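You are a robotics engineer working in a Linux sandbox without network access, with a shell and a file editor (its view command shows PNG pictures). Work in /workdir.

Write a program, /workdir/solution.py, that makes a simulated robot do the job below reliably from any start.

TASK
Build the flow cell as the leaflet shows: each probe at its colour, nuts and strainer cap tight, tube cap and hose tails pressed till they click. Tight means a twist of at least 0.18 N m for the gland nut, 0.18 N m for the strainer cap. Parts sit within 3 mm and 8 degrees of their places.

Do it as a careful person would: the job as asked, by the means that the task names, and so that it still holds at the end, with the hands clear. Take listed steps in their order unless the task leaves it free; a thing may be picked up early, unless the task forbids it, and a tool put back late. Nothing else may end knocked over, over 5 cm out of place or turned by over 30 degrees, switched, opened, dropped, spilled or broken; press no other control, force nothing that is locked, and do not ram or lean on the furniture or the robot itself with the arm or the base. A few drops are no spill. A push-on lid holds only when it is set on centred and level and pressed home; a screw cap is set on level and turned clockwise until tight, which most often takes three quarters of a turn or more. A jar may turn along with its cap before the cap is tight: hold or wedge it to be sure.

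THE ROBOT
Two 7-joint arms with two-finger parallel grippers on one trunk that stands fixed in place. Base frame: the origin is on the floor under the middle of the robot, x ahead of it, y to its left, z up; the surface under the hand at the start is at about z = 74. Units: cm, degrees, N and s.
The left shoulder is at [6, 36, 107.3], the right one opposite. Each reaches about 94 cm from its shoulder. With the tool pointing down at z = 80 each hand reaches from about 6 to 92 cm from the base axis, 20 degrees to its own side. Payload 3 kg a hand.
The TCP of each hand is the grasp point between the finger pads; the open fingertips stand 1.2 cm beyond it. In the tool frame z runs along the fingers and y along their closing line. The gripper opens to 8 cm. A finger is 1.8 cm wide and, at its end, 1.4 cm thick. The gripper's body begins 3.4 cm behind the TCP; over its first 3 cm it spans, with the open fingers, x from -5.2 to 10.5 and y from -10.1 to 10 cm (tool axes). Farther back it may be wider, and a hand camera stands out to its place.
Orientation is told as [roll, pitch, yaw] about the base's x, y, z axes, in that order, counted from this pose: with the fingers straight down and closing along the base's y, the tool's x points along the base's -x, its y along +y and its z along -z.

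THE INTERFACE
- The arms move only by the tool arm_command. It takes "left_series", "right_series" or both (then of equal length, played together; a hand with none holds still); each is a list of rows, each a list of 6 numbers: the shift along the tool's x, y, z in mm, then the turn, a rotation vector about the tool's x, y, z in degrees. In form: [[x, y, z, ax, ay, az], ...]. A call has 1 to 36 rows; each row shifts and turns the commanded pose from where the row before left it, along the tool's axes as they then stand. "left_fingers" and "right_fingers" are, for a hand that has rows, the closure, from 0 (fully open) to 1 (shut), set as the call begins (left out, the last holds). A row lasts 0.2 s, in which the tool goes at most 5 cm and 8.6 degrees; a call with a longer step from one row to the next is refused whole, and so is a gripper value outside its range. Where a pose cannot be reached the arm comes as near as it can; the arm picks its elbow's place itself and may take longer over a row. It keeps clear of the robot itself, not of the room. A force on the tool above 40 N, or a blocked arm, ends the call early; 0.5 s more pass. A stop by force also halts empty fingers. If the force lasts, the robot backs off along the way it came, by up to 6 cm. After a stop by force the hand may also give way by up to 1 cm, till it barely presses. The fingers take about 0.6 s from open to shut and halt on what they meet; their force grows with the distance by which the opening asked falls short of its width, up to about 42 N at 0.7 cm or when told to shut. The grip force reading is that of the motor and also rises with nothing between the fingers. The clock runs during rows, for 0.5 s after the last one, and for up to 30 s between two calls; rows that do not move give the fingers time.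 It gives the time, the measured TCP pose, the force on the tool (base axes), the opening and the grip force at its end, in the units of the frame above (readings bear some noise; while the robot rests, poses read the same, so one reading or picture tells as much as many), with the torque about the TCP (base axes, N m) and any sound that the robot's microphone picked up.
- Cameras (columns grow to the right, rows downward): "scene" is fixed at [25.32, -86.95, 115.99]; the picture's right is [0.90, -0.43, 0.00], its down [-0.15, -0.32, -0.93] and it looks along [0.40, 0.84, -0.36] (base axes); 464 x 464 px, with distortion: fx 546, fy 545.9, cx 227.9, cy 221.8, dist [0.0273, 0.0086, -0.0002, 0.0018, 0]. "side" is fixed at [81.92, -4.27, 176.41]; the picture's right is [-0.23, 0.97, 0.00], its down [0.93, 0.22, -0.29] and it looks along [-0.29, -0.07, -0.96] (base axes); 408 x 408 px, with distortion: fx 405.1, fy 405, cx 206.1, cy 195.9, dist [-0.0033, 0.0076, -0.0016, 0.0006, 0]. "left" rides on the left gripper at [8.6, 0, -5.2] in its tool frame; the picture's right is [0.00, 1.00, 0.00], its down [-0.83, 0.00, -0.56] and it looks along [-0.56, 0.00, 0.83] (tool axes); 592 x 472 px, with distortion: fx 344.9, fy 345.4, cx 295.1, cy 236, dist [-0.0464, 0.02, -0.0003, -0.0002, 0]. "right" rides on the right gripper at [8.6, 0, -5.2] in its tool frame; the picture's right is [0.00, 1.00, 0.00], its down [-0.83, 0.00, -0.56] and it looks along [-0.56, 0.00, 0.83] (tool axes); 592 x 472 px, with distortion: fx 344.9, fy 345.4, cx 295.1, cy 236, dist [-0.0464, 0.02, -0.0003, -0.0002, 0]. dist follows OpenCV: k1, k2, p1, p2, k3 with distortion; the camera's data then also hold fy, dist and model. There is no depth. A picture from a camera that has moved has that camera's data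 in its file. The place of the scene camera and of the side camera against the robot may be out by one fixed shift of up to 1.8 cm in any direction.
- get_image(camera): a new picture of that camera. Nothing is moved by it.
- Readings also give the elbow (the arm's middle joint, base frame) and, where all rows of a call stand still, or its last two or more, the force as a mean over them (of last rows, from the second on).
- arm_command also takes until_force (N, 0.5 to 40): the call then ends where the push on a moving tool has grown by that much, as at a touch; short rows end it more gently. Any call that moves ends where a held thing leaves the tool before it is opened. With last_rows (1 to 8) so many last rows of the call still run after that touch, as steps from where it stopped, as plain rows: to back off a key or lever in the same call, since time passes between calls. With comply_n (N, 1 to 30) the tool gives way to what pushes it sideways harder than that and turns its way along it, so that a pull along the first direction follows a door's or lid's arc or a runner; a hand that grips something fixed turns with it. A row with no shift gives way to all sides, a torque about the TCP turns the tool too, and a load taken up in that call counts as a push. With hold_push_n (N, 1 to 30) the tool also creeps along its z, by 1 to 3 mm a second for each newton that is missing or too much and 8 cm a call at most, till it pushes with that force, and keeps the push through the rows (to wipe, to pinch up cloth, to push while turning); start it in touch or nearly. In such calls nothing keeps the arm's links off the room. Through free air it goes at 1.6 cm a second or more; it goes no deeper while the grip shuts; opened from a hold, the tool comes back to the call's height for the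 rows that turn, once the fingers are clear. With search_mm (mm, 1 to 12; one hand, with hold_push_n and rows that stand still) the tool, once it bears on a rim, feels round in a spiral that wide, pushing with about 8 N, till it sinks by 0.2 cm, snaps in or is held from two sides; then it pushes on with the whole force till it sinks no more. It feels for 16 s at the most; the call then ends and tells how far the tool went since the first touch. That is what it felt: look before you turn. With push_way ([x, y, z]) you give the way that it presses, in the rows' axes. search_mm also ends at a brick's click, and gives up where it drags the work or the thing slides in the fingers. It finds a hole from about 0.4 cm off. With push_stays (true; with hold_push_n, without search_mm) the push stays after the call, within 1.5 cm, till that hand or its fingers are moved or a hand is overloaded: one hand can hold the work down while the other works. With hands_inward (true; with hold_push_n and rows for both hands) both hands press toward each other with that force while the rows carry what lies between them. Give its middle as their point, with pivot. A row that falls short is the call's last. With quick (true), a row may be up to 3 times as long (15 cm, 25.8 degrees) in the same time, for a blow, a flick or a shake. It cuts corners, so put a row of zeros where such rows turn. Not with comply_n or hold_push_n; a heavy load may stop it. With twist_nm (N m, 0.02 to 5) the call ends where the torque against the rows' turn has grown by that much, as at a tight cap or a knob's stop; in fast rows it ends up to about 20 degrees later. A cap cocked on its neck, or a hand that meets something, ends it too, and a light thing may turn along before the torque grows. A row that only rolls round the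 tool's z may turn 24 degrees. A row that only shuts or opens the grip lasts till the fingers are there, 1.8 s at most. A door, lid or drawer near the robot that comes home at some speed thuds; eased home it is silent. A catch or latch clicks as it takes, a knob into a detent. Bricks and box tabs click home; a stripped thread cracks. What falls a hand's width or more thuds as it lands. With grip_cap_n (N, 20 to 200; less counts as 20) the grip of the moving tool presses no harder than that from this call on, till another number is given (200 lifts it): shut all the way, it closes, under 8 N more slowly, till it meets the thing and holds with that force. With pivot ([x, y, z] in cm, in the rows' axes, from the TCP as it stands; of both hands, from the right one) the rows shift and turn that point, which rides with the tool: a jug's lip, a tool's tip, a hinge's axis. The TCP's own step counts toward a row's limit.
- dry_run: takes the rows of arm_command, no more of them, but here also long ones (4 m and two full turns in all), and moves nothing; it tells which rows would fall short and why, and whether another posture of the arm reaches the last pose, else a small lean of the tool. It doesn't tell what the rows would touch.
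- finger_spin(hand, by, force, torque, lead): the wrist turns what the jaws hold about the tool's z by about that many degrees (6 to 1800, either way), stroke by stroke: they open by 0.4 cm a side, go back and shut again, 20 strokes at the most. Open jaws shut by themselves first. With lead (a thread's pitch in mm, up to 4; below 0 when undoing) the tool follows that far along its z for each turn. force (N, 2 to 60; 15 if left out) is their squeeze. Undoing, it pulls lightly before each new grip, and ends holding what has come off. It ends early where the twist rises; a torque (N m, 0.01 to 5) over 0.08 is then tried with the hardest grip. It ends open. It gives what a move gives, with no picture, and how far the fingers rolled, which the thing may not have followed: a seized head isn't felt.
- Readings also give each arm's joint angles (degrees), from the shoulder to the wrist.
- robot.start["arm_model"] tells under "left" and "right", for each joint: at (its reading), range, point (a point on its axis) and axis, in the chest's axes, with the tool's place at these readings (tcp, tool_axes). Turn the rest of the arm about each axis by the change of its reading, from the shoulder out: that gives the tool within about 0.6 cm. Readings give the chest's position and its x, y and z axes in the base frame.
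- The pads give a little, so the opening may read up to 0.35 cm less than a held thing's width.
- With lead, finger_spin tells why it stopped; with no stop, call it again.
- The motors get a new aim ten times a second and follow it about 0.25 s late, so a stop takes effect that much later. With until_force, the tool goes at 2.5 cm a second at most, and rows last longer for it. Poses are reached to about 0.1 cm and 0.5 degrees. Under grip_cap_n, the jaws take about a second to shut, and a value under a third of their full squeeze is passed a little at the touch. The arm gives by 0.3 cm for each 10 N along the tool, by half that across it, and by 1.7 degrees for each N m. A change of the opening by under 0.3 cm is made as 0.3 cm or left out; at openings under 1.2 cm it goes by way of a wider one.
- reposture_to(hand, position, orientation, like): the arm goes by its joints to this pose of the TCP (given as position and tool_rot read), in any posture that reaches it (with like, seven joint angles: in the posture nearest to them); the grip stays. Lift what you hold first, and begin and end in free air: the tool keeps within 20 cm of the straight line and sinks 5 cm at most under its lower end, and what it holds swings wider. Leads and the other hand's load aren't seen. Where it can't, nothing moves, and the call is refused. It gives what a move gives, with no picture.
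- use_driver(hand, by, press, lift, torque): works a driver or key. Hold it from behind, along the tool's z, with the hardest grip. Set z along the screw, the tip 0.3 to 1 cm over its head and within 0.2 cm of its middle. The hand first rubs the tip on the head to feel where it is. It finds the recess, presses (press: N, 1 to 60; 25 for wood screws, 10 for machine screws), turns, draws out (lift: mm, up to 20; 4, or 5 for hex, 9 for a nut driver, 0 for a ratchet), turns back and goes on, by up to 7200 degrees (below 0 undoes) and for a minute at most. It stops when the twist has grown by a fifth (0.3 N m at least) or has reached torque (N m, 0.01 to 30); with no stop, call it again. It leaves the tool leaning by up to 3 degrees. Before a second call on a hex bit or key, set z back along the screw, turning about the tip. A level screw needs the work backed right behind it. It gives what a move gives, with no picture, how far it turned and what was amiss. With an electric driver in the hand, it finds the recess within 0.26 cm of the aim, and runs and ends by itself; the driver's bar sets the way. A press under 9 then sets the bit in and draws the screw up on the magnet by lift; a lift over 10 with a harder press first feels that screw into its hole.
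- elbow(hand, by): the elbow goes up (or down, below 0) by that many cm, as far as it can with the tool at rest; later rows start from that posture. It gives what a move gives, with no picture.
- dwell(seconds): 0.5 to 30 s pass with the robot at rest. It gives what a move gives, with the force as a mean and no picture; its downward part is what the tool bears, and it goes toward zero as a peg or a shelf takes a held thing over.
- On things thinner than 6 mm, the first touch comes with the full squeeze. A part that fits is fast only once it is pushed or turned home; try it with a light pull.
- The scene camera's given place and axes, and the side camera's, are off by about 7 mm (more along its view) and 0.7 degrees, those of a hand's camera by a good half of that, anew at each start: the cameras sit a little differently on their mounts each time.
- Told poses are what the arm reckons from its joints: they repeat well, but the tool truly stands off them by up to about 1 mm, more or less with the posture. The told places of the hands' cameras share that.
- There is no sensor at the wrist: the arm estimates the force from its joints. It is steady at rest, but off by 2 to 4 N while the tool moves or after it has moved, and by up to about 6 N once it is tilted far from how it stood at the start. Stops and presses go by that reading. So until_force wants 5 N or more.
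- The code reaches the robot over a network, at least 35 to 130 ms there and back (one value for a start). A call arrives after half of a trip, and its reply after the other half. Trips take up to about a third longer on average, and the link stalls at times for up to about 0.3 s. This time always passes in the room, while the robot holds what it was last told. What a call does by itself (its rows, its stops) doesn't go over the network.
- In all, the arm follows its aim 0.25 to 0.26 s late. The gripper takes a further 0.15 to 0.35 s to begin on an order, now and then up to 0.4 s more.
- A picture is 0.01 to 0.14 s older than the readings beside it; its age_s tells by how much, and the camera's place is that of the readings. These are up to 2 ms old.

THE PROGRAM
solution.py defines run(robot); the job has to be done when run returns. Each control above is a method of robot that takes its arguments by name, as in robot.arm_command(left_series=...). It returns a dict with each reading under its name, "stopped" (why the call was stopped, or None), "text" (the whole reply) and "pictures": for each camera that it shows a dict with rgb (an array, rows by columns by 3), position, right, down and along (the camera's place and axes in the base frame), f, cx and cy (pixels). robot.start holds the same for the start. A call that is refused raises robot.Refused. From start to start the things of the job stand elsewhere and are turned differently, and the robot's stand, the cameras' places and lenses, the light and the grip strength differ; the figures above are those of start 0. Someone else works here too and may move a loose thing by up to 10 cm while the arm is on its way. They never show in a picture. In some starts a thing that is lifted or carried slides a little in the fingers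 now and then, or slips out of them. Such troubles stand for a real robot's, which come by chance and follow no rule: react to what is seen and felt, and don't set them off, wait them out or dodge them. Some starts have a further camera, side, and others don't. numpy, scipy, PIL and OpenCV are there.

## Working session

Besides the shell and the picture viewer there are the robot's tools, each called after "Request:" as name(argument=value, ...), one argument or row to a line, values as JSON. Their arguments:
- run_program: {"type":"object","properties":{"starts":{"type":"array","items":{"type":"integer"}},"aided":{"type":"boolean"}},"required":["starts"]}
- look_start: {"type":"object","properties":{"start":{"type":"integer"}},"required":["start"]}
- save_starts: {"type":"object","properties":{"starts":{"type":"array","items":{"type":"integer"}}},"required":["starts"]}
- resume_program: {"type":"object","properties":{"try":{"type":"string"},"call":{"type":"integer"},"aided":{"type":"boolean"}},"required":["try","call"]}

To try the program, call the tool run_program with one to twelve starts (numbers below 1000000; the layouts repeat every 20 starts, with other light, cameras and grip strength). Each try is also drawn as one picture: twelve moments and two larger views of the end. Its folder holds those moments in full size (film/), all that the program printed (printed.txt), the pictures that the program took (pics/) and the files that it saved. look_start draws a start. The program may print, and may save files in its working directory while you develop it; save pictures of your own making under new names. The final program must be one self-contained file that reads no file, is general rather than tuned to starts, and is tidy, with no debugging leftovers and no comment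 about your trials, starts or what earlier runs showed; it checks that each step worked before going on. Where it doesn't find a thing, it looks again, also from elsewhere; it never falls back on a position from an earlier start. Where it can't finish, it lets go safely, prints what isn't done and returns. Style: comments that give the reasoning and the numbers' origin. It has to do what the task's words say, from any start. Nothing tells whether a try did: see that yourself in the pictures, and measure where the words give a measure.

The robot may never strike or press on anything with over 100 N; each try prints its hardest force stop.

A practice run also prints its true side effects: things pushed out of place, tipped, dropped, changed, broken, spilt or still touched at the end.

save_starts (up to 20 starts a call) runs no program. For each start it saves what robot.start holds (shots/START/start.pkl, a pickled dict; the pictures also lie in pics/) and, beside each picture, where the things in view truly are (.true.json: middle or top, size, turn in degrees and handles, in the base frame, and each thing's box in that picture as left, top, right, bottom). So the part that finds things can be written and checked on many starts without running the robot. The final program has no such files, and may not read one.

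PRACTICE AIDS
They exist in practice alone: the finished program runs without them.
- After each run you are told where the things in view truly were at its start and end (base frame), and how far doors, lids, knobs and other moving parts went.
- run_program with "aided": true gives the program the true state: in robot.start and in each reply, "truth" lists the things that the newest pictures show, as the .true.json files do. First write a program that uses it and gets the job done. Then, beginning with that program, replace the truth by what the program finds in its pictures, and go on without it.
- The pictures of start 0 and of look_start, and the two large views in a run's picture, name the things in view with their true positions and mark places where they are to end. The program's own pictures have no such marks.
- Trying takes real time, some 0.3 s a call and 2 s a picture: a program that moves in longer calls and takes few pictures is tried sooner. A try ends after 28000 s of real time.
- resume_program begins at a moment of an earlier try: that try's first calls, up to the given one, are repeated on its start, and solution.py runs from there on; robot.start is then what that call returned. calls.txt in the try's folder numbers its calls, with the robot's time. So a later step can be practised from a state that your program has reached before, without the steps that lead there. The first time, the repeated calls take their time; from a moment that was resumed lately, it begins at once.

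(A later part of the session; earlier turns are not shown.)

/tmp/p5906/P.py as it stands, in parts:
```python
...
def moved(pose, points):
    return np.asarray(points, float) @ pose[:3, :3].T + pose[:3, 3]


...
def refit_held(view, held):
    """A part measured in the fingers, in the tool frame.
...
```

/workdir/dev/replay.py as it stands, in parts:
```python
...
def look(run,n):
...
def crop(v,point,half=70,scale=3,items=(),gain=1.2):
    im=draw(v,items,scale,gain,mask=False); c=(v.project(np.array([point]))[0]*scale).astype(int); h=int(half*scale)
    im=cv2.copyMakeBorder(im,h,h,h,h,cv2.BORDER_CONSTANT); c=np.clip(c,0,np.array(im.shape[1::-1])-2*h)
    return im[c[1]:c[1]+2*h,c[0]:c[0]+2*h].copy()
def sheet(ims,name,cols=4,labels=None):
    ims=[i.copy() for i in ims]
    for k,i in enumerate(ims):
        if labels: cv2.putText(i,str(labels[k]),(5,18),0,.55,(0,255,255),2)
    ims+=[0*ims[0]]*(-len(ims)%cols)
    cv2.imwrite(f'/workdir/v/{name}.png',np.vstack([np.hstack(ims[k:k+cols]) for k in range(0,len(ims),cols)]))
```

View /workdir/v/a.png

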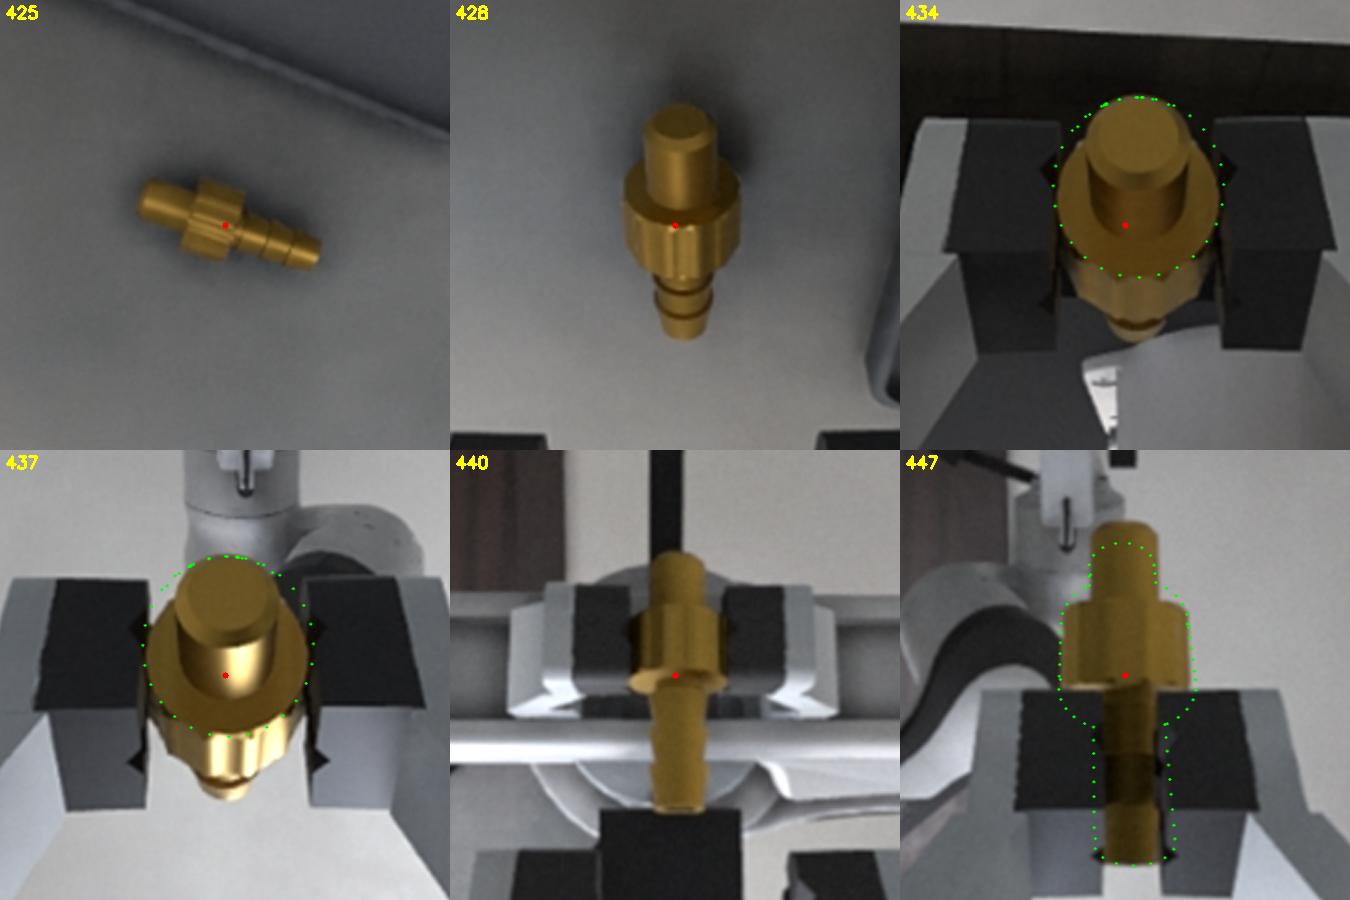

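```bash
cd /workdir; cat > dev/lg.sh <<'E'
#!/bin/bash
# lg.sh run from to
awk -v a=$2 -v b=$3 '$1>=a && $1<=b' /workdir/runs/$1/log.txt | sed "s/left_fingers/lf/; s/right_fingers/rf/; s/99999[0-9]*//; s/0000000[0-9]*//; s/stopped in row/STOP/; s/the force on the tool changed by as much as was asked.*/touch/; s/(left hand): //; s/(right hand): //; s/'//g; s/until_force/uf/; s/grip_cap_n/cap/; s/  */ /g" | cut -c1-${4:-170}
E
chmod +x dev/lg.sh; dev/lg.sh 011_start64 522 660
```

```text
 522 808.8 r 8 [ 57.98 -38.92 88.6 ] [ 0.1 11.9 39.6] F [2. 0.8 0.5] T -0.16 g 3.96 0.1 
 523 808.8 look right [ 57.97 -38.96 88.64]
 524 811.3 r 9 {rf: 0.6875} [ 55.54 -39.92 88.57] [ 0.2 -7. -30.5] F [ 1.1 -0.9 -0.9] T -0.09 g 2.44 0.0 
 525 812.7 r 4 {rf: 0.6875} [ 55.49 -39.87 81.68] [ 0.2 -6.9 -30.3] F [ 1.5 -2. -1.2] T -0.03 g 2.44 0.0 
 526 812.7 look right [ 55.47 -39.91 81.72]
 526 812.7 = relocate <hose tail [ 55.08 -39.76 75.49] ax[ 0.87 -0.5 -0. ] sh0.51>
 527 814.3 r 2 [ 55.48 -39.89 88.59] [ -0.3 -6.7 -30.3] F [ 1.4 -1.9 -1.2] T -0.24 g 2.44 0.1 
 528 815.5 r 3 {rf: 0.625} [ 56.62 -40.48 88.63] [ -0.3 12.1 -42. ] F [ 0.9 -0.2 -0.8] T -0.06 g 2.96 0.2 
 529 816.9 r 4 {rf: 0.625} [ 56.61 -40.59 80.2 ] [ -0.3 12.1 -41.9] F [ 0.9 -0.7 -1.3] T -0.2 g 2.96 0.1 
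 530 819.1 r 8 {uf: 10} [ 56.63 -40.59 76.72] [ -0.2 12.1 -41.9] F [ 0.9 -1.1 -0.4] T 0.06 g 2.96 0.1 
 530 819.1 = lower 0.00
 531 820.3 r 1 {cap: 200, rf: 1.0} [ 56.64 -40.58 76.72] [ -0.2 12.1 -41.9] F [ 1.2 -1. 0. ] T 0.08 g 1.64 40.9 
 532 822.2 r 7 [ 56.64 -40.59 89.47] [ -0.3 12.1 -41.9] F [ 1.3 0.1 -1.8] T -0.13 g 1.64 40.9 
 533 823.2 r 2 [ 56.65 -40.6 89.44] [ -0.2 12.1 -41.9] F [ 1.3 0.1 -1.5] T -0.12 g 1.64 40.7 
 534 823.2 look right [ 56.63 -40.66 89.48]
 534 823.2 = refit_held <hose tail [1.45 0. 1.61] ax[-0.98 0. -0.21]>
 534 823.2 >> hand_over right [8.5 left [ 56. 2.36 100.1 ] [-90. -45.] gap2.3]
 535 828.0 r 20 [56.06 0. 99.06] [ 0. -45.2 89.7] F [ 0.2 -0.1 -2.4] T -0.33 g 1.64 41.0 
 536 828.0 look right [56.03 -0.04 99.1 ]
 536 828.0 = refit_held <hose tail [1.43 0. 1.19] ax[-1. 0. 0.04] sh0.36>
 537 829.2 r 2 [56.06 -0.02 99.06] [ 0. -45.2 89.6] F [ 0.1 -0.2 -2.4] T -0.35 g 1.64 41.0 
 538 829.2 look right [56.04 -0.05 99.11]
 538 829.2 = refit_held <hose tail [1.42 0.02 1.16] ax[-1. 0. 0.07] sh0.46>
 538 829.2 >> hand_over right [8.0 left [55.98 2.74 99.85] [-90. -47.] gap2.3]
 539 830.5 r 3 [55.95 0.05 98.88] [ -0.4 -46.9 90.7] F [ 1.1 -0.3 -3.1] T -0.18 g 1.64 41.2 
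 540 830.5 look right [55.94 0.03 98.93]
 540 830.5 = refit_held <hose tail [1.44 0.02 1.17] ax[-1. 0. 0.06] sh0.43>
 541 834.0 l 13 {lf: 0.7125} [ 55.81 11.53 107.86] [ -0.3 -46.9 -89.9] F [-0.3 -0.5 2.6] T 0.06 g 2.24 0.1 
 542 835.8 l 6 [ 55.82 5.4 102.03] [ -0.2 -46.9 -90. ] F [-0.1 -2. 2.9] T 0.04 g 2.24 0.1 
 543 835.8 look left [ 55.88 5.3 102.06]
 544 838.3 l 9 {uf: 8} [55.82 2.84 99.72] [ -0.2 -46.9 -90. ] F [-0.9 -1.6 2.9] T 0.04 g 2.24 0.1 
 544 838.3 = lower 0.00
 545 839.3 l 1 {cap: 200, lf: 1.0} [55.91 2.87 99.73] [ -0.2 -46.9 -89.9] F [ 2.2 -2.1 3.1] T 0.04 g 0.84 41.3 
 546 840.5 r 1 {rf: 0.6075} [55.99 0.03 98.89] [ -0.5 -46.9 90.8] F [ 1.6 0.2 -1.4] T -0.1 g 3.12 0.2 
 547 842.1 r 5 [ 55.97 -6.58 105.02] [ -0.4 -46.9 90.7] F [ 1.2 0.6 -1.9] T -0.13 g 3.12 0.0 
 548 846.0 r 13 [ 54.1 -53.85 101.02] [-0.1 0. 0.1] F [ 1.5 -0.5 -0.7] T -0.26 g 3.12 0.2 
 549 847.0 l 2 [55.83 2.83 99.72] [ -0.2 -46.9 -90. ] F [ 0.7 -1. 3.2] T -0.16 g 0.84 40.8 
 550 847.0 look left [55.89 2.73 99.76]
 550 847.0 = refit_held <hose tail [ 0.01 -0.02 3.88] ax[-0.02 0. -1. ] sh0.61>
 550 847.0 >> insert [0.4 left [61.84 5.93 80.03] [-45. -1.] gap2.1] the hose tail at the in port
 551 849.4 l 8 [61.76 6.05 91.24] [ 0.6 -1.3 -44.8] F [ 1.3 -0.2 0.7] T 0.2 g 0.84 41.1 
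 552 850.8 l 4 [61.87 6.08 83.55] [ 0.5 -1.4 -44.8] F [-0.4 1.3 0.3] T 0.0 g 0.84 40.8 
 553 850.8 look left [61.93 5.98 83.6 ]
 553 850.8 = refit_held <hose tail [ 0.02 -0.02 3.9 ] ax[-0.02 0. -1. ] sh0.69>
 553 850.8 = refit_block [66.19 -6. 0. ] fit[-0.01 0.02 0.17] sh0.70
 554 852.1 l 3 [61.94 5.95 82.05] [ 0. -1.4 -44.8] F [2.1 0.3 8.5] T 0.06 g 0.84 41.3 
 555 852.1 look left [61.99 5.86 82.09]
 555 852.1 = refit_held <hose tail [ 0.06 -0.03 3.84] ax[-0.03 0. -1. ] sh0.71>
 555 852.1 = refit_block [66.21 -6.02 0. ] fit[ 0.01 0.03 -0.05] sh0.57
 556 853.1 l 1 [61.83 6. 82.06] [ 0.2 -2.3 -45.3] F [ 3. -0.6 6.4] T 0.12 g 0.84 40.9 
 557 854.3 l 3 [62. 5.9 82. ] [ 0.1 -2.6 -45.3] F [ 2.9 -2.3 17.1] T 0.13 g 0.84 41.2 
 558 854.3 look left [62.05 5.81 82.03]
 558 854.3 = refit_held <hose tail [ 0.17 -0.04 3.8 ] ax[-0.07 0. -1. ] sh0.66>
 558 854.3 = refit_block [66.2 -6.04 0. ] fit[ 0.01 0. -0.06] sh0.57
 559 855.3 l 1 [61.83 6.05 82.04] [ -0.2 -4.1 -44.8] F [ 3.4 -3.3 14.6] T 0.09 g 0.84 41.5 
 560 856.5 l 3 [62. 5.95 81.96] [ -0.1 -4.5 -44.8] F [ 4.6 -2.6 25.2] T 0.1 g 0.84 41.0 
 561 856.5 look left [62.05 5.85 81.99]
 561 856.5 = refit_held <hose tail [ 0.26 -0.05 3.74] ax[-0.09 0. -1. ] sh0.65>
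 561 856.5 = refit_block [66.22 -6.05 0. ] fit[ 0.01 0.03 -0.05] sh0.54
 562 858.2 l 10 {uf: 8} [62.22 5.75 81.78] [ 0. -5. -44.9] F [0.2 0.1 2.5] T -0.08 g 0.88 41.4 STOP 5 touch
 562 858.2 = lower 2.12
 563 868.4 l 3 {hold_push_n: 10, search_mm: 3} [62.46 5.62 81.17] [ -0.5 -5. -43.8] F [1.5 0.4 2.8] T -0.03 g 0.88 40.9 STOP 3 it sank and bears again, or is held from tw
 564 869.8 l 7 {uf: 10} [62.41 5.65 81.13] [ -0.4 -5.2 -44.3] F [0. 0.3 1.8] T -0.08 g 0.88 41.1 STOP 4 touch
 564 869.8 = lower 1.57
 565 877.9 l 3 {hold_push_n: 10, search_mm: 3} [61.86 6.23 80.51] [ -0.3 -5.3 -45.6] F [1.6 0. 1.2] T -0.06 g 0.88 40.9 STOP 3 it sank and bears again, or is held from tw
 566 879.2 l 4 {uf: 13} [61.85 6.18 80.5 ] [ -0.3 -5.3 -45.4] F [2. 0.1 1.5] T -0.06 g 0.88 40.9 STOP 4 touch
 566 879.2 = lower 0.79
 567 896.4 l 3 {hold_push_n: 10, search_mm: 3} [61.6 6.3 80.27] [ 0.8 -6.1 -46.5] F [-2.8 1.9 8.2] T -0.01 g 0.88 41.1 
 567 896.4 !! insert it sticks 0.4 cm short of its seat
 568 897.8 l 4 [61.57 6.27 90.62] [ 0.8 -6.1 -45.5] F [0. 0.7 0. ] T 0.08 g 0.88 41.0 
 569 897.8 look left [61.63 6.16 90.65]
 569 897.8 = refit_held <hose tail [-0.31 -0.03 3.41] ax[ 0.07 0. -1. ] sh0.65>
 569 897.8 >> insert [0.6 left [61.88 5.9 79.57] [-15. 4.] gap3.0] the hose tail at the in port
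 570 899.4 l 4 [61.9 6.06 90.64] [ 0. 4.1 -14.9] F [0.6 1. 1.8] T 0.01 g 0.88 41.3 
 571 900.8 l 4 [61.91 6.07 83.07] [ 0. 4. -15.] F [ 0.3 -0.2 1.9] T -0.04 g 0.88 41.2 
 572 900.8 look left [61.96 5.97 83.09]
 572 900.8 = refit_held <hose tail [-0.31 -0.02 3.41] ax[ 0.07 0. -1. ] sh0.76>
 572 900.8 = refit_block [66.23 -6.02 0. ] fit[-0.02 -0.02 0.17] sh0.84
 573 902.2 l 3 [61.95 5.94 81.63] [ 0.3 3.4 -14.5] F [ 0.8 1.3 13.5] T 0.17 g 0.88 41.0 
 574 902.2 look left [62. 5.84 81.66]
 574 902.2 = refit_held <hose tail [-0.24 -0.02 3.33] ax[ 0.04 0. -1. ] sh0.69>
 574 902.2 = refit_block [66.19 -6.09 0. ] fit[ 0.05 -0. -0.15] sh0.58
 575 903.2 l 1 [61.88 5.98 81.66] [ -0.3 2.3 -15.2] F [4.5 0.1 9.8] T 0.16 g 0.88 41.0 
 576 904.4 l 3 [62.01 5.94 81.62] [ -0.4 2.4 -15.3] F [ 0.6 2.6 23.4] T 0.06 g 0.88 41.0 
 577 904.4 look left [62.06 5.84 81.65]
 577 904.4 = refit_held <hose tail [-0.18 -0.01 3.33] ax[ 0.02 0. -1. ] sh0.69>
 577 904.4 = refit_block [66.21 -6.04 0. ] fit[-0.05 0.03 -0.04] sh0.65
 578 905.4 l 1 [61.83 5.94 81.62] [ 0.2 0.4 -15. ] F [ 6.4 1. 19.9] T 0.09 g 0.88 40.4 
 579 906.6 l 3 [61.92 5.93 81.62] [ 0.1 0.7 -15. ] F [ 1.7 3.3 34.3] T 0.05 g 0.88 41.3 
 580 906.6 look left [61.97 5.84 81.64]
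 580 906.6 = refit_held <hose tail [-0.13 -0. 3.32] ax[ 0. 0. -1.] sh0.67>
 580 906.6 = refit_block [66.19 -6.09 0. ] fit[ 0.05 -0.04 0.07] sh0.54
 581 907.9 l 10 {uf: 8} [62. 5.89 81.57] [ 0.1 0.7 -15. ] F [0.7 0.1 1.8] T 0.02 g 0.88 41.4 STOP 3 the force on the tool passed its limit at 44 N (the readings are from 
 581 907.9 = lower 2.28
 582 917.7 l 3 {hold_push_n: 10, search_mm: 3} [61.02 6.05 80.31] [ 0.6 0.4 -14.7] F [0.4 1.7 1.3] T 0.06 g 0.88 41.1 STOP 3 it sank and bears again, or is held from two 
 583 919.1 l 5 {uf: 10} [61.43 5.98 80.28] [ 0.5 0.1 -14.7] F [2. 0.1 2.5] T 0.02 g 0.88 41.1 STOP 4 touch
 583 919.1 = lower 1.02
 584 926.4 l 3 {hold_push_n: 10, search_mm: 3} [60.96 6.16 80.27] [ 0.2 -0.9 -14.3] F [1.2 1.7 1.2] T 0.01 g 0.88 41.0 STOP 3 it sank and bears again, or is held from two
 585 928.1 l 6 {uf: 13} [61.44 6.02 80.24] [ 0.4 -0.3 -14.8] F [0.1 1.2 1.3] T 0.05 g 0.88 40.8 STOP 6 touch
 585 928.1 = lower 0.98
 586 939.6 l 3 {hold_push_n: 10, search_mm: 3} [61.38 5.94 80.26] [ 0.6 -0.8 -14.2] F [0.6 0.8 0.8] T 0.08 g 0.88 41.5 STOP 3 it sank and bears again, or is held from two
 586 939.6 !! insert it sticks 0.8 cm short of its seat
 587 941.0 l 4 [61.42 5.94 90.6 ] [ 0.6 -0.8 -14.3] F [-0.3 -0.4 1.4] T -0.11 g 0.88 41.5 
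 588 941.0 look left [61.47 5.85 90.61]
 588 941.0 = refit_held <hose tail [-0.31 0. 3.17] ax[ 0.06 0. -1. ] sh0.51>
 588 941.0 >> insert [1.4 left [62.01 5.79 79.33] [165. 4.] gap3.0] the hose tail at the in port
 589 946.3 l 22 [61.87 5.88 90.37] [ 0.1 3.8 165.1] F [-0.3 1. 0.7] T -0.1 g 0.88 41.7 
 590 947.7 l 4 [61.92 5.91 82.75] [ 0.1 3.7 165.1] F [1.1 0.2 1.2] T 0.03 g 0.88 41.2 
 591 947.7 look left [61.98 5.82 82.76]
 591 947.7 = refit_held <hose tail [-0.41 0. 3.23] ax[ 0.1 0. -1. ] sh0.76>
 591 947.7 = refit_block [66.21 -6.02 0. ] fit[-0.09 0.06 -0.17] sh0.86
 592 949.1 l 3 [61.98 5.9 80.92] [ -0.1 5.8 165.1] F [-0.1 1.4 1.2] T -0.15 g 0.88 40.9 
 593 949.1 look left [62.03 5.82 80.94]
 593 949.1 = refit_held <hose tail [-0.43 0. 3.26] ax[ 0.11 0. -0.99] sh0.67>
 593 949.1 = refit_block [66.21 -6.03 0. ] fit[ 0.01 -0. -0.01] sh0.80
 594 950.9 l 7 {uf: 8} [62.08 5.91 80.5 ] [ 0. 5.9 165.1] F [0.3 0.6 1.2] T -0.02 g 0.88 41.1 STOP 5 touch
 594 950.9 = lower 1.23
 595 960.4 l 3 {hold_push_n: 10, search_mm: 3} [62.23 6.06 80.34] [ 0.7 5.9 164.9] F [ 1.1 -2.3 1.1] T -0.03 g 0.88 41.2 STOP 3 it sank and bears again, or is held from t
 596 961.8 l 5 {uf: 10} [62.25 5.98 80.37] [ 0.4 6.3 164.9] F [ 1.4 -1.4 0.9] T -0.1 g 0.88 40.8 STOP 4 touch
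 596 961.8 = lower 1.13
 597 968.4 l 3 {hold_push_n: 10, search_mm: 3} [61.91 5.93 80.35] [ 0. 6.6 165.6] F [0.8 0.3 0.2] T -0.13 g 0.88 40.6 STOP 3 it sank and bears again, or is held from two 
 598 969.9 l 5 {uf: 13} [62.04 5.87 80.32] [ -0.2 6.3 165.3] F [0.7 0.5 1.6] T -0.02 g 0.88 40.9 STOP 5 touch
 598 969.9 = lower 1.05
 599 976.2 l 3 {hold_push_n: 10, search_mm: 3} [62.34 5.73 80.31] [ -0.5 6. 165.4] F [-1.3 -0.3 1.1] T -0.06 g 0.88 40.9 STOP 3 it sank and bears again, or is held from t
 599 976.2 !! insert it sticks 0.9 cm short of its seat
 600 977.6 l 4 [62.39 5.78 90.59] [ -0.5 6. 165.4] F [0.6 1.3 1.4] T -0.07 g 0.88 40.5 
 601 977.6 look left [62.44 5.7 90.61]
 601 977.6 = refit_held <hose tail [-0.43 -0.01 2.81] ax[ 0.12 0. -0.99] sh0.45>
 601 977.6 >> insert [2.5 left [61.88 5.91 78.99] [-15. 7.] gap3.0] the hose tail at the in port
 602 982.8 l 22 [61.82 5.9 90.12] [ -0.1 7.1 -15. ] F [ 0.2 -0.5 1.5] T -0.1 g 0.88 41.3 
 603 984.2 l 4 [61.77 5.93 82.46] [ -0.1 7.1 -15.1] F [-0.4 1.1 1.6] T 0.04 g 0.88 41.2 
 604 984.2 look left [61.82 5.86 82.48]
 604 984.2 = refit_held <hose tail [-1.79 -0.01 3.7 ] ax[ 0.63 0. -0.78] sh0.64>
 604 984.2 = refit_block [66.17 -6.09 0. ] fit[ 0.05 -0.02 -0.05] sh0.62
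 604 984.2 !! insert it has shifted in the fingers
 604 984.2 >> put_down left
 605 985.6 l 2 [61.78 5.98 91.47] [ 0. 7.2 -15.1] F [1.1 0.7 1.2] T -0.07 g 0.88 41.2 
 606 988.1 l 9 [48.21 -0.85 91.3 ] [ 0.1 38.9 -74.9] F [-0.9 0.8 0.9] T -0.05 g 0.88 41.5 
 607 989.7 l 5 [48.17 -0.81 80.02] [ 0.2 38.8 -74.8] F [ 0.7 1.1 -0.4] T 0.13 g 0.88 40.8 
 608 992.6 l 13 {uf: 6} [48.29 -0.9 78.36] [ 0.2 38.8 -74.8] F [-0.9 2.2 0.6] T -0.01 g 0.88 41.0 STOP 11 touch
 608 992.6 = lower 0.78
 609 993.8 l 1 {lf: 0.7375} [48.3 -0.9 78.37] [ 0.2 38.8 -74.8] F [-1. 2.2 0.5] T -0.01 g 2.08 0.0 
 610 995.0 l 3 [48.22 -0.88 81.44] [ 0.2 38.8 -74.8] F [-0.5 1.7 -0.3] T 0.09 g 2.08 0.0 
 610 995.0 >> fetch [3.8 left [47.97 -0.1 77.96] [-105. 12.] gap2.1] the hose tail at the out port
 611 998.2 l 2 [48.26 -0.88 88.87] [ 0.2 38.7 -74.8] F [ 0.9 0.3 -0.3] T 0.02 g 2.08 0.0 
 612 999.8 l 5 {lf: 0.7375} [47.86 0.02 88.69] [ 0.1 12. -105.2] F [0.5 0.7 0.3] T 0.07 g 2.08 0.0 
 613 1001.2 l 4 {lf: 0.7375} [47.87 0.04 82.98] [ 0. 12. -105.] F [ 0.1 1.2 -0.3] T -0.03 g 2.08 0.0 
 614 1001.2 look left [47.93 -0.03 83. ]
 614 1001.2 = relocate None
 614 1001.2 !! fetch the hose tail is no longer where it was
 614 1001.2 >> review [48. 0. 76.2]
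 615 1002.3 l 2 [47.81 0.06 88.68] [ 0. 12. -105.] F [ 0.1 1.8 -0.7] T -0.15 g 2.08 0.0 
 616 1004.5 l 8 [48.43 0.39 94.89] [ 0. 12.1 -150.1] F [-0.3 1.7 0.1] T -0.14 g 2.08 0.2 
 617 1004.5 look left [48.5 0.31 94.91]
 618 1009.0 l 19 [47.46 0.2 94.99] [ 0.2 11.7 -14.8] F [-0.3 0.8 2.2] T 0.01 g 2.08 0.0 
 619 1009.0 look left [47.51 0.11 95.01]
 620 1012.1 l 12 [47.59 -0.42 94.87] [ 0.1 12. 60.2] F [0.5 0. 0.4] T -0.09 g 2.08 0.1 
 621 1012.1 look left [47.64 -0.5 94.88]
 621 1012.1 = find_parts <hose tail [49.19 -3.82 74.93] ax[-0.27 0.96 0. ] sh0.76> <nut [73.24 23.72 74.5 ] ax[0. 0. 1.] sh0.53>
 621 1012.1 = find_parts 
 621 1012.1 >> fetch [11.0 right [48.8 -2.43 75.35] [106. -0.] gap3.0] the hose tail at the out port
 622 1023.5 l 14 [ 54.12 54. 100.81] [-0.1 0.1 -0.3] F [0. 0.5 1. ] T 0.11 g 2.08 0.0 
 623 1028.0 r 16 [50.43 -0.48 88.66] [ 0.1 12.1 35.5] F [ 0.5 -0.1 -0.4] T -0.19 g 3.12 0.1 
 624 1028.0 look right [50.42 -0.51 88.72]
 625 1030.6 r 9 {rf: 0.625} [48.85 -2.35 88.46] [ -0.1 -0.3 106. ] F [ 1.2 -1. -0.2] T -0.06 g 3.12 0.1 
 626 1032.0 r 4 {rf: 0.625} [48.8 -2.36 80.26] [ 0. -0.3 105.9] F [ 1.3 -1. 0.3] T -0.15 g 3.12 0.0 
 627 1032.0 look right [48.78 -2.4 80.31]
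 627 1032.0 = relocate <hose tail [49.17 -3.79 74.93] ax[-0.27 0.96 0. ] sh0.73>
 628 1035.6 r 3 {rf: 0.625} [48.87 -2.34 78.8 ] [ -0.3 0.1 105.9] F [ 0.3 -1.9 0.1] T -0.12 g 3.12 0.1 
 629 1037.8 r 8 {uf: 10} [48.87 -2.33 75.24] [ -0.3 0.1 105.9] F [ 0.7 -0.5 -0.5] T -0.14 g 3.12 0.0 
 629 1037.8 = lower 0.00
 630 1039.0 r 1 {cap: 200, rf: 1.0} [48.88 -2.34 75.23] [ -0.3 0.1 105.9] F [ 0.8 -0.4 -0.5] T -0.14 g 1.64 41.6 
 631 1041.0 r 7 [48.86 -2.33 88.44] [ -0.2 0.1 105.8] F [ 0.9 -0.2 -1.1] T -0.24 g 1.64 41.7 
 632 1041.9 r 2 [48.84 -2.28 88.43] [ -0.3 0.1 105.9] F [ 0.5 -0.1 -1.1] T -0.24 g 1.64 40.8 
 633 1041.9 look right [48.81 -2.32 88.5 ]
 633 1041.9 = refit_held <hose tail [ 1.41 -0. 0.22] ax[-1. 0. 0.06] sh0.86>
 633 1041.9 >> hand_over right [10.3 left [ 56. 1.99 101.01] [-90. -59.] gap2.3]
 634 1044.8 r 10 [56.1 0.03 98.98] [ -0.1 -58.5 90. ] F [ 2. 0.1 -2.5] T -0.11 g 1.64 41.2 
 635 1044.8 look right [56.07 -0.01 99.04]
 635 1044.8 = refit_held <hose tail [ 1.44 -0. 0.2 ] ax[-1. 0. 0.06] sh0.82>
 636 1049.0 l 13 {lf: 0.7125} [ 56.13 12.34 107.17] [ 0.3 -58.8 -90.4] F [-0.1 -2.4 3.2] T -0.06 g 2.4 0.1 
 637 1050.8 l 6 [ 56.13 5.1 102.8 ] [ 0.3 -58.8 -90.3] F [-0.9 -2.3 2.8] T 0.1 g 2.4 0.0 
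 638 1050.8 look left [ 56.18 5.02 102.82]
 639 1053.2 l 9 {uf: 8} [ 56.05 2.03 100.96] [ -0.7 -58.6 -89.5] F [-0.7 -0.7 2.3] T 0.07 g 2.4 0.1 
 639 1053.2 = lower 0.00
 640 1054.4 l 1 {cap: 200, lf: 1.0} [ 56.03 2. 100.97] [ -0.7 -58.6 -89.5] F [-1.1 -0.8 2.3] T 0.08 g 0.8 41.3 
 641 1055.4 r 1 {rf: 0.6075} [56.08 0.01 98.98] [ -0.1 -58.4 89.9] F [ 1.2 0.6 -2.9] T -0.09 g 3.12 0.1 
 642 1057.0 r 5 [ 56.06 -7.65 103.68] [ -0.1 -58.4 90. ] F [ 0. 0.4 -2.6] T -0.39 g 3.12 0.0 
 643 1060.3 r 13 [ 53.99 -54.04 100.82] [ 0.1 -0.2 0. ] F [ 1.6 -1.5 -0.7] T -0.03 g 3.12 0.0 
 644 1065.1 reposture_to
 645 1066.1 l 2 [ 56.05 2.04 100.93] [ -0.8 -58.6 -89.5] F [-2. -2.4 2. ] T 0.19 g 0.8 40.5 
 646 1066.1 look left [ 56.11 1.95 100.96]
 646 1066.1 = refit_held <hose tail [ 1.39 -0.01 3.99] ax[-0.37 0. -0.93] sh0.73>
 646 1066.1 >> insert [3.7 left [ 62.21 -18.15 80.37] [ -0. -22.] gap2.1] the hose tail at the out port
 647 1071.6 l 12 [ 60.74 -12.88 93.84] [ 0.2 -31.3 -22.5] F [-0.9 0.8 -1. ] T -0.18 g 0.8 41.3 OUT-OF-REACH
 648 1072.4 l 3 [ 60.74 -12.89 93.85] [ 0.1 -31.3 -22.6] F [-0.9 0.5 -1.3] T -0.18 g 0.8 40.4 OUT-OF-REACH
 649 1073.3 l 2 [ 60.74 -12.89 93.85] [ 0.1 -31.3 -22.6] F [-1. 0.4 -1.1] T -0.18 g 0.8 41.1 
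 649 1073.3 !! insert the left hand was stopped on its way (out of reach)
 650 1074.3 l 2 [ 60.74 -12.89 93.85] [ 0.1 -31.3 -22.6] F [-0.7 0.4 -1.2] T -0.18 g 0.8 40.5 
 651 1074.3 look left [ 60.8 -12.99 93.89]
 651 1074.3 = refit_held <hose tail [ 1.28 -0.01 4.12] ax[-0.34 0. -0.94] sh0.69>
 651 1074.3 >> insert [4.1 left [ 62.21 -18.15 80.67] [ -0. -20.] gap2.1] the hose tail at the out port
 652 1075.4 l 4 [ 60.74 -12.89 93.85] [ 0.1 -31.3 -22.6] F [-1.1 0.8 -1.1] T -0.19 g 0.8 41.8 OUT-OF-REACH
 653 1076.2 l 3 [ 60.74 -12.89 93.85] [ 0.1 -31.3 -22.6] F [-0.8 0.5 -1. ] T -0.17 g 0.8 40.9 OUT-OF-REACH
 654 1077.1 l 2 [ 60.74 -12.89 93.85] [ 0.1 -31.3 -22.6] F [-0.8 0.3 -1.1] T -0.18 g 0.8 40.9 
 654 1077.1 !! insert the left hand was stopped on its way (out of reach)
 655 1078.1 l 2 [ 60.74 -12.89 93.85] [ 0.1 -31.3 -22.6] F [-0.9 0.5 -1. ] T -0.18 g 0.8 41.1 
 656 1078.1 look left [ 60.81 -13. 93.88]
 656 1078.1 = refit_held <hose tail [ 1.24 -0.02 4.16] ax[-0.33 0. -0.94] sh0.70>
 656 1078.1 >> insert [4.4 left [ 62.21 -18.15 80.69] [ -0. -19.] gap2.1] the hose tail at the out port
 657 1079.2 l 4 [ 60.74 -12.88 93.85] [ 0.1 -31.3 -22.6] F [-0.9 0.6 -1.2] T -0.19 g 0.8 40.8 OUT-OF-REACH
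 658 1079.9 l 4 [ 60.74 -12.89 93.85] [ 0.1 -31.3 -22.6] F [-1. 0.5 -1. ] T -0.18 g 0.8 40.8 OUT-OF-REACH
 659 1080.9 l 2 [ 60.74 -12.89 93.85] [ 0.1 -31.3 -22.6] F [-0.9 0.8 -1. ] T -0.2 g 0.8 41.0 
 659 1080.9 !! insert the left hand was stopped on its way (out of reach)
 659 1080.9 >> put_down left
 660 1086.2 l 12 [47.98 0.18 91.61] [ 0.2 -19.2 -119.7] F [ 0.9 -0.3 2.2] T 0.06 g 0.8 40.7 
```

```bash
cd /workdir; cat > dev/t24.py <<'E'
from replay import *
R=sys.argv[1]; ims=[];L=[]
for n in map(int,sys.argv[2:]):
    v=look(R,n); items=[]; p=moved(v.tool,(0,0,2.5))
    if v.held:
        h=refit_held(v,v.held); items=[(h.outline,v.tool@h.pose)]; p=moved(v.tool,h.middle)
    ims.append(crop(v,p,110,2,items)); L.append(n)
sheet(ims,'a',4,L)
E
cd dev; python3 t24.py 011_start64 523 526 534 538 543 550 553 555 561 569 591 593
```

```text
(no output)
```

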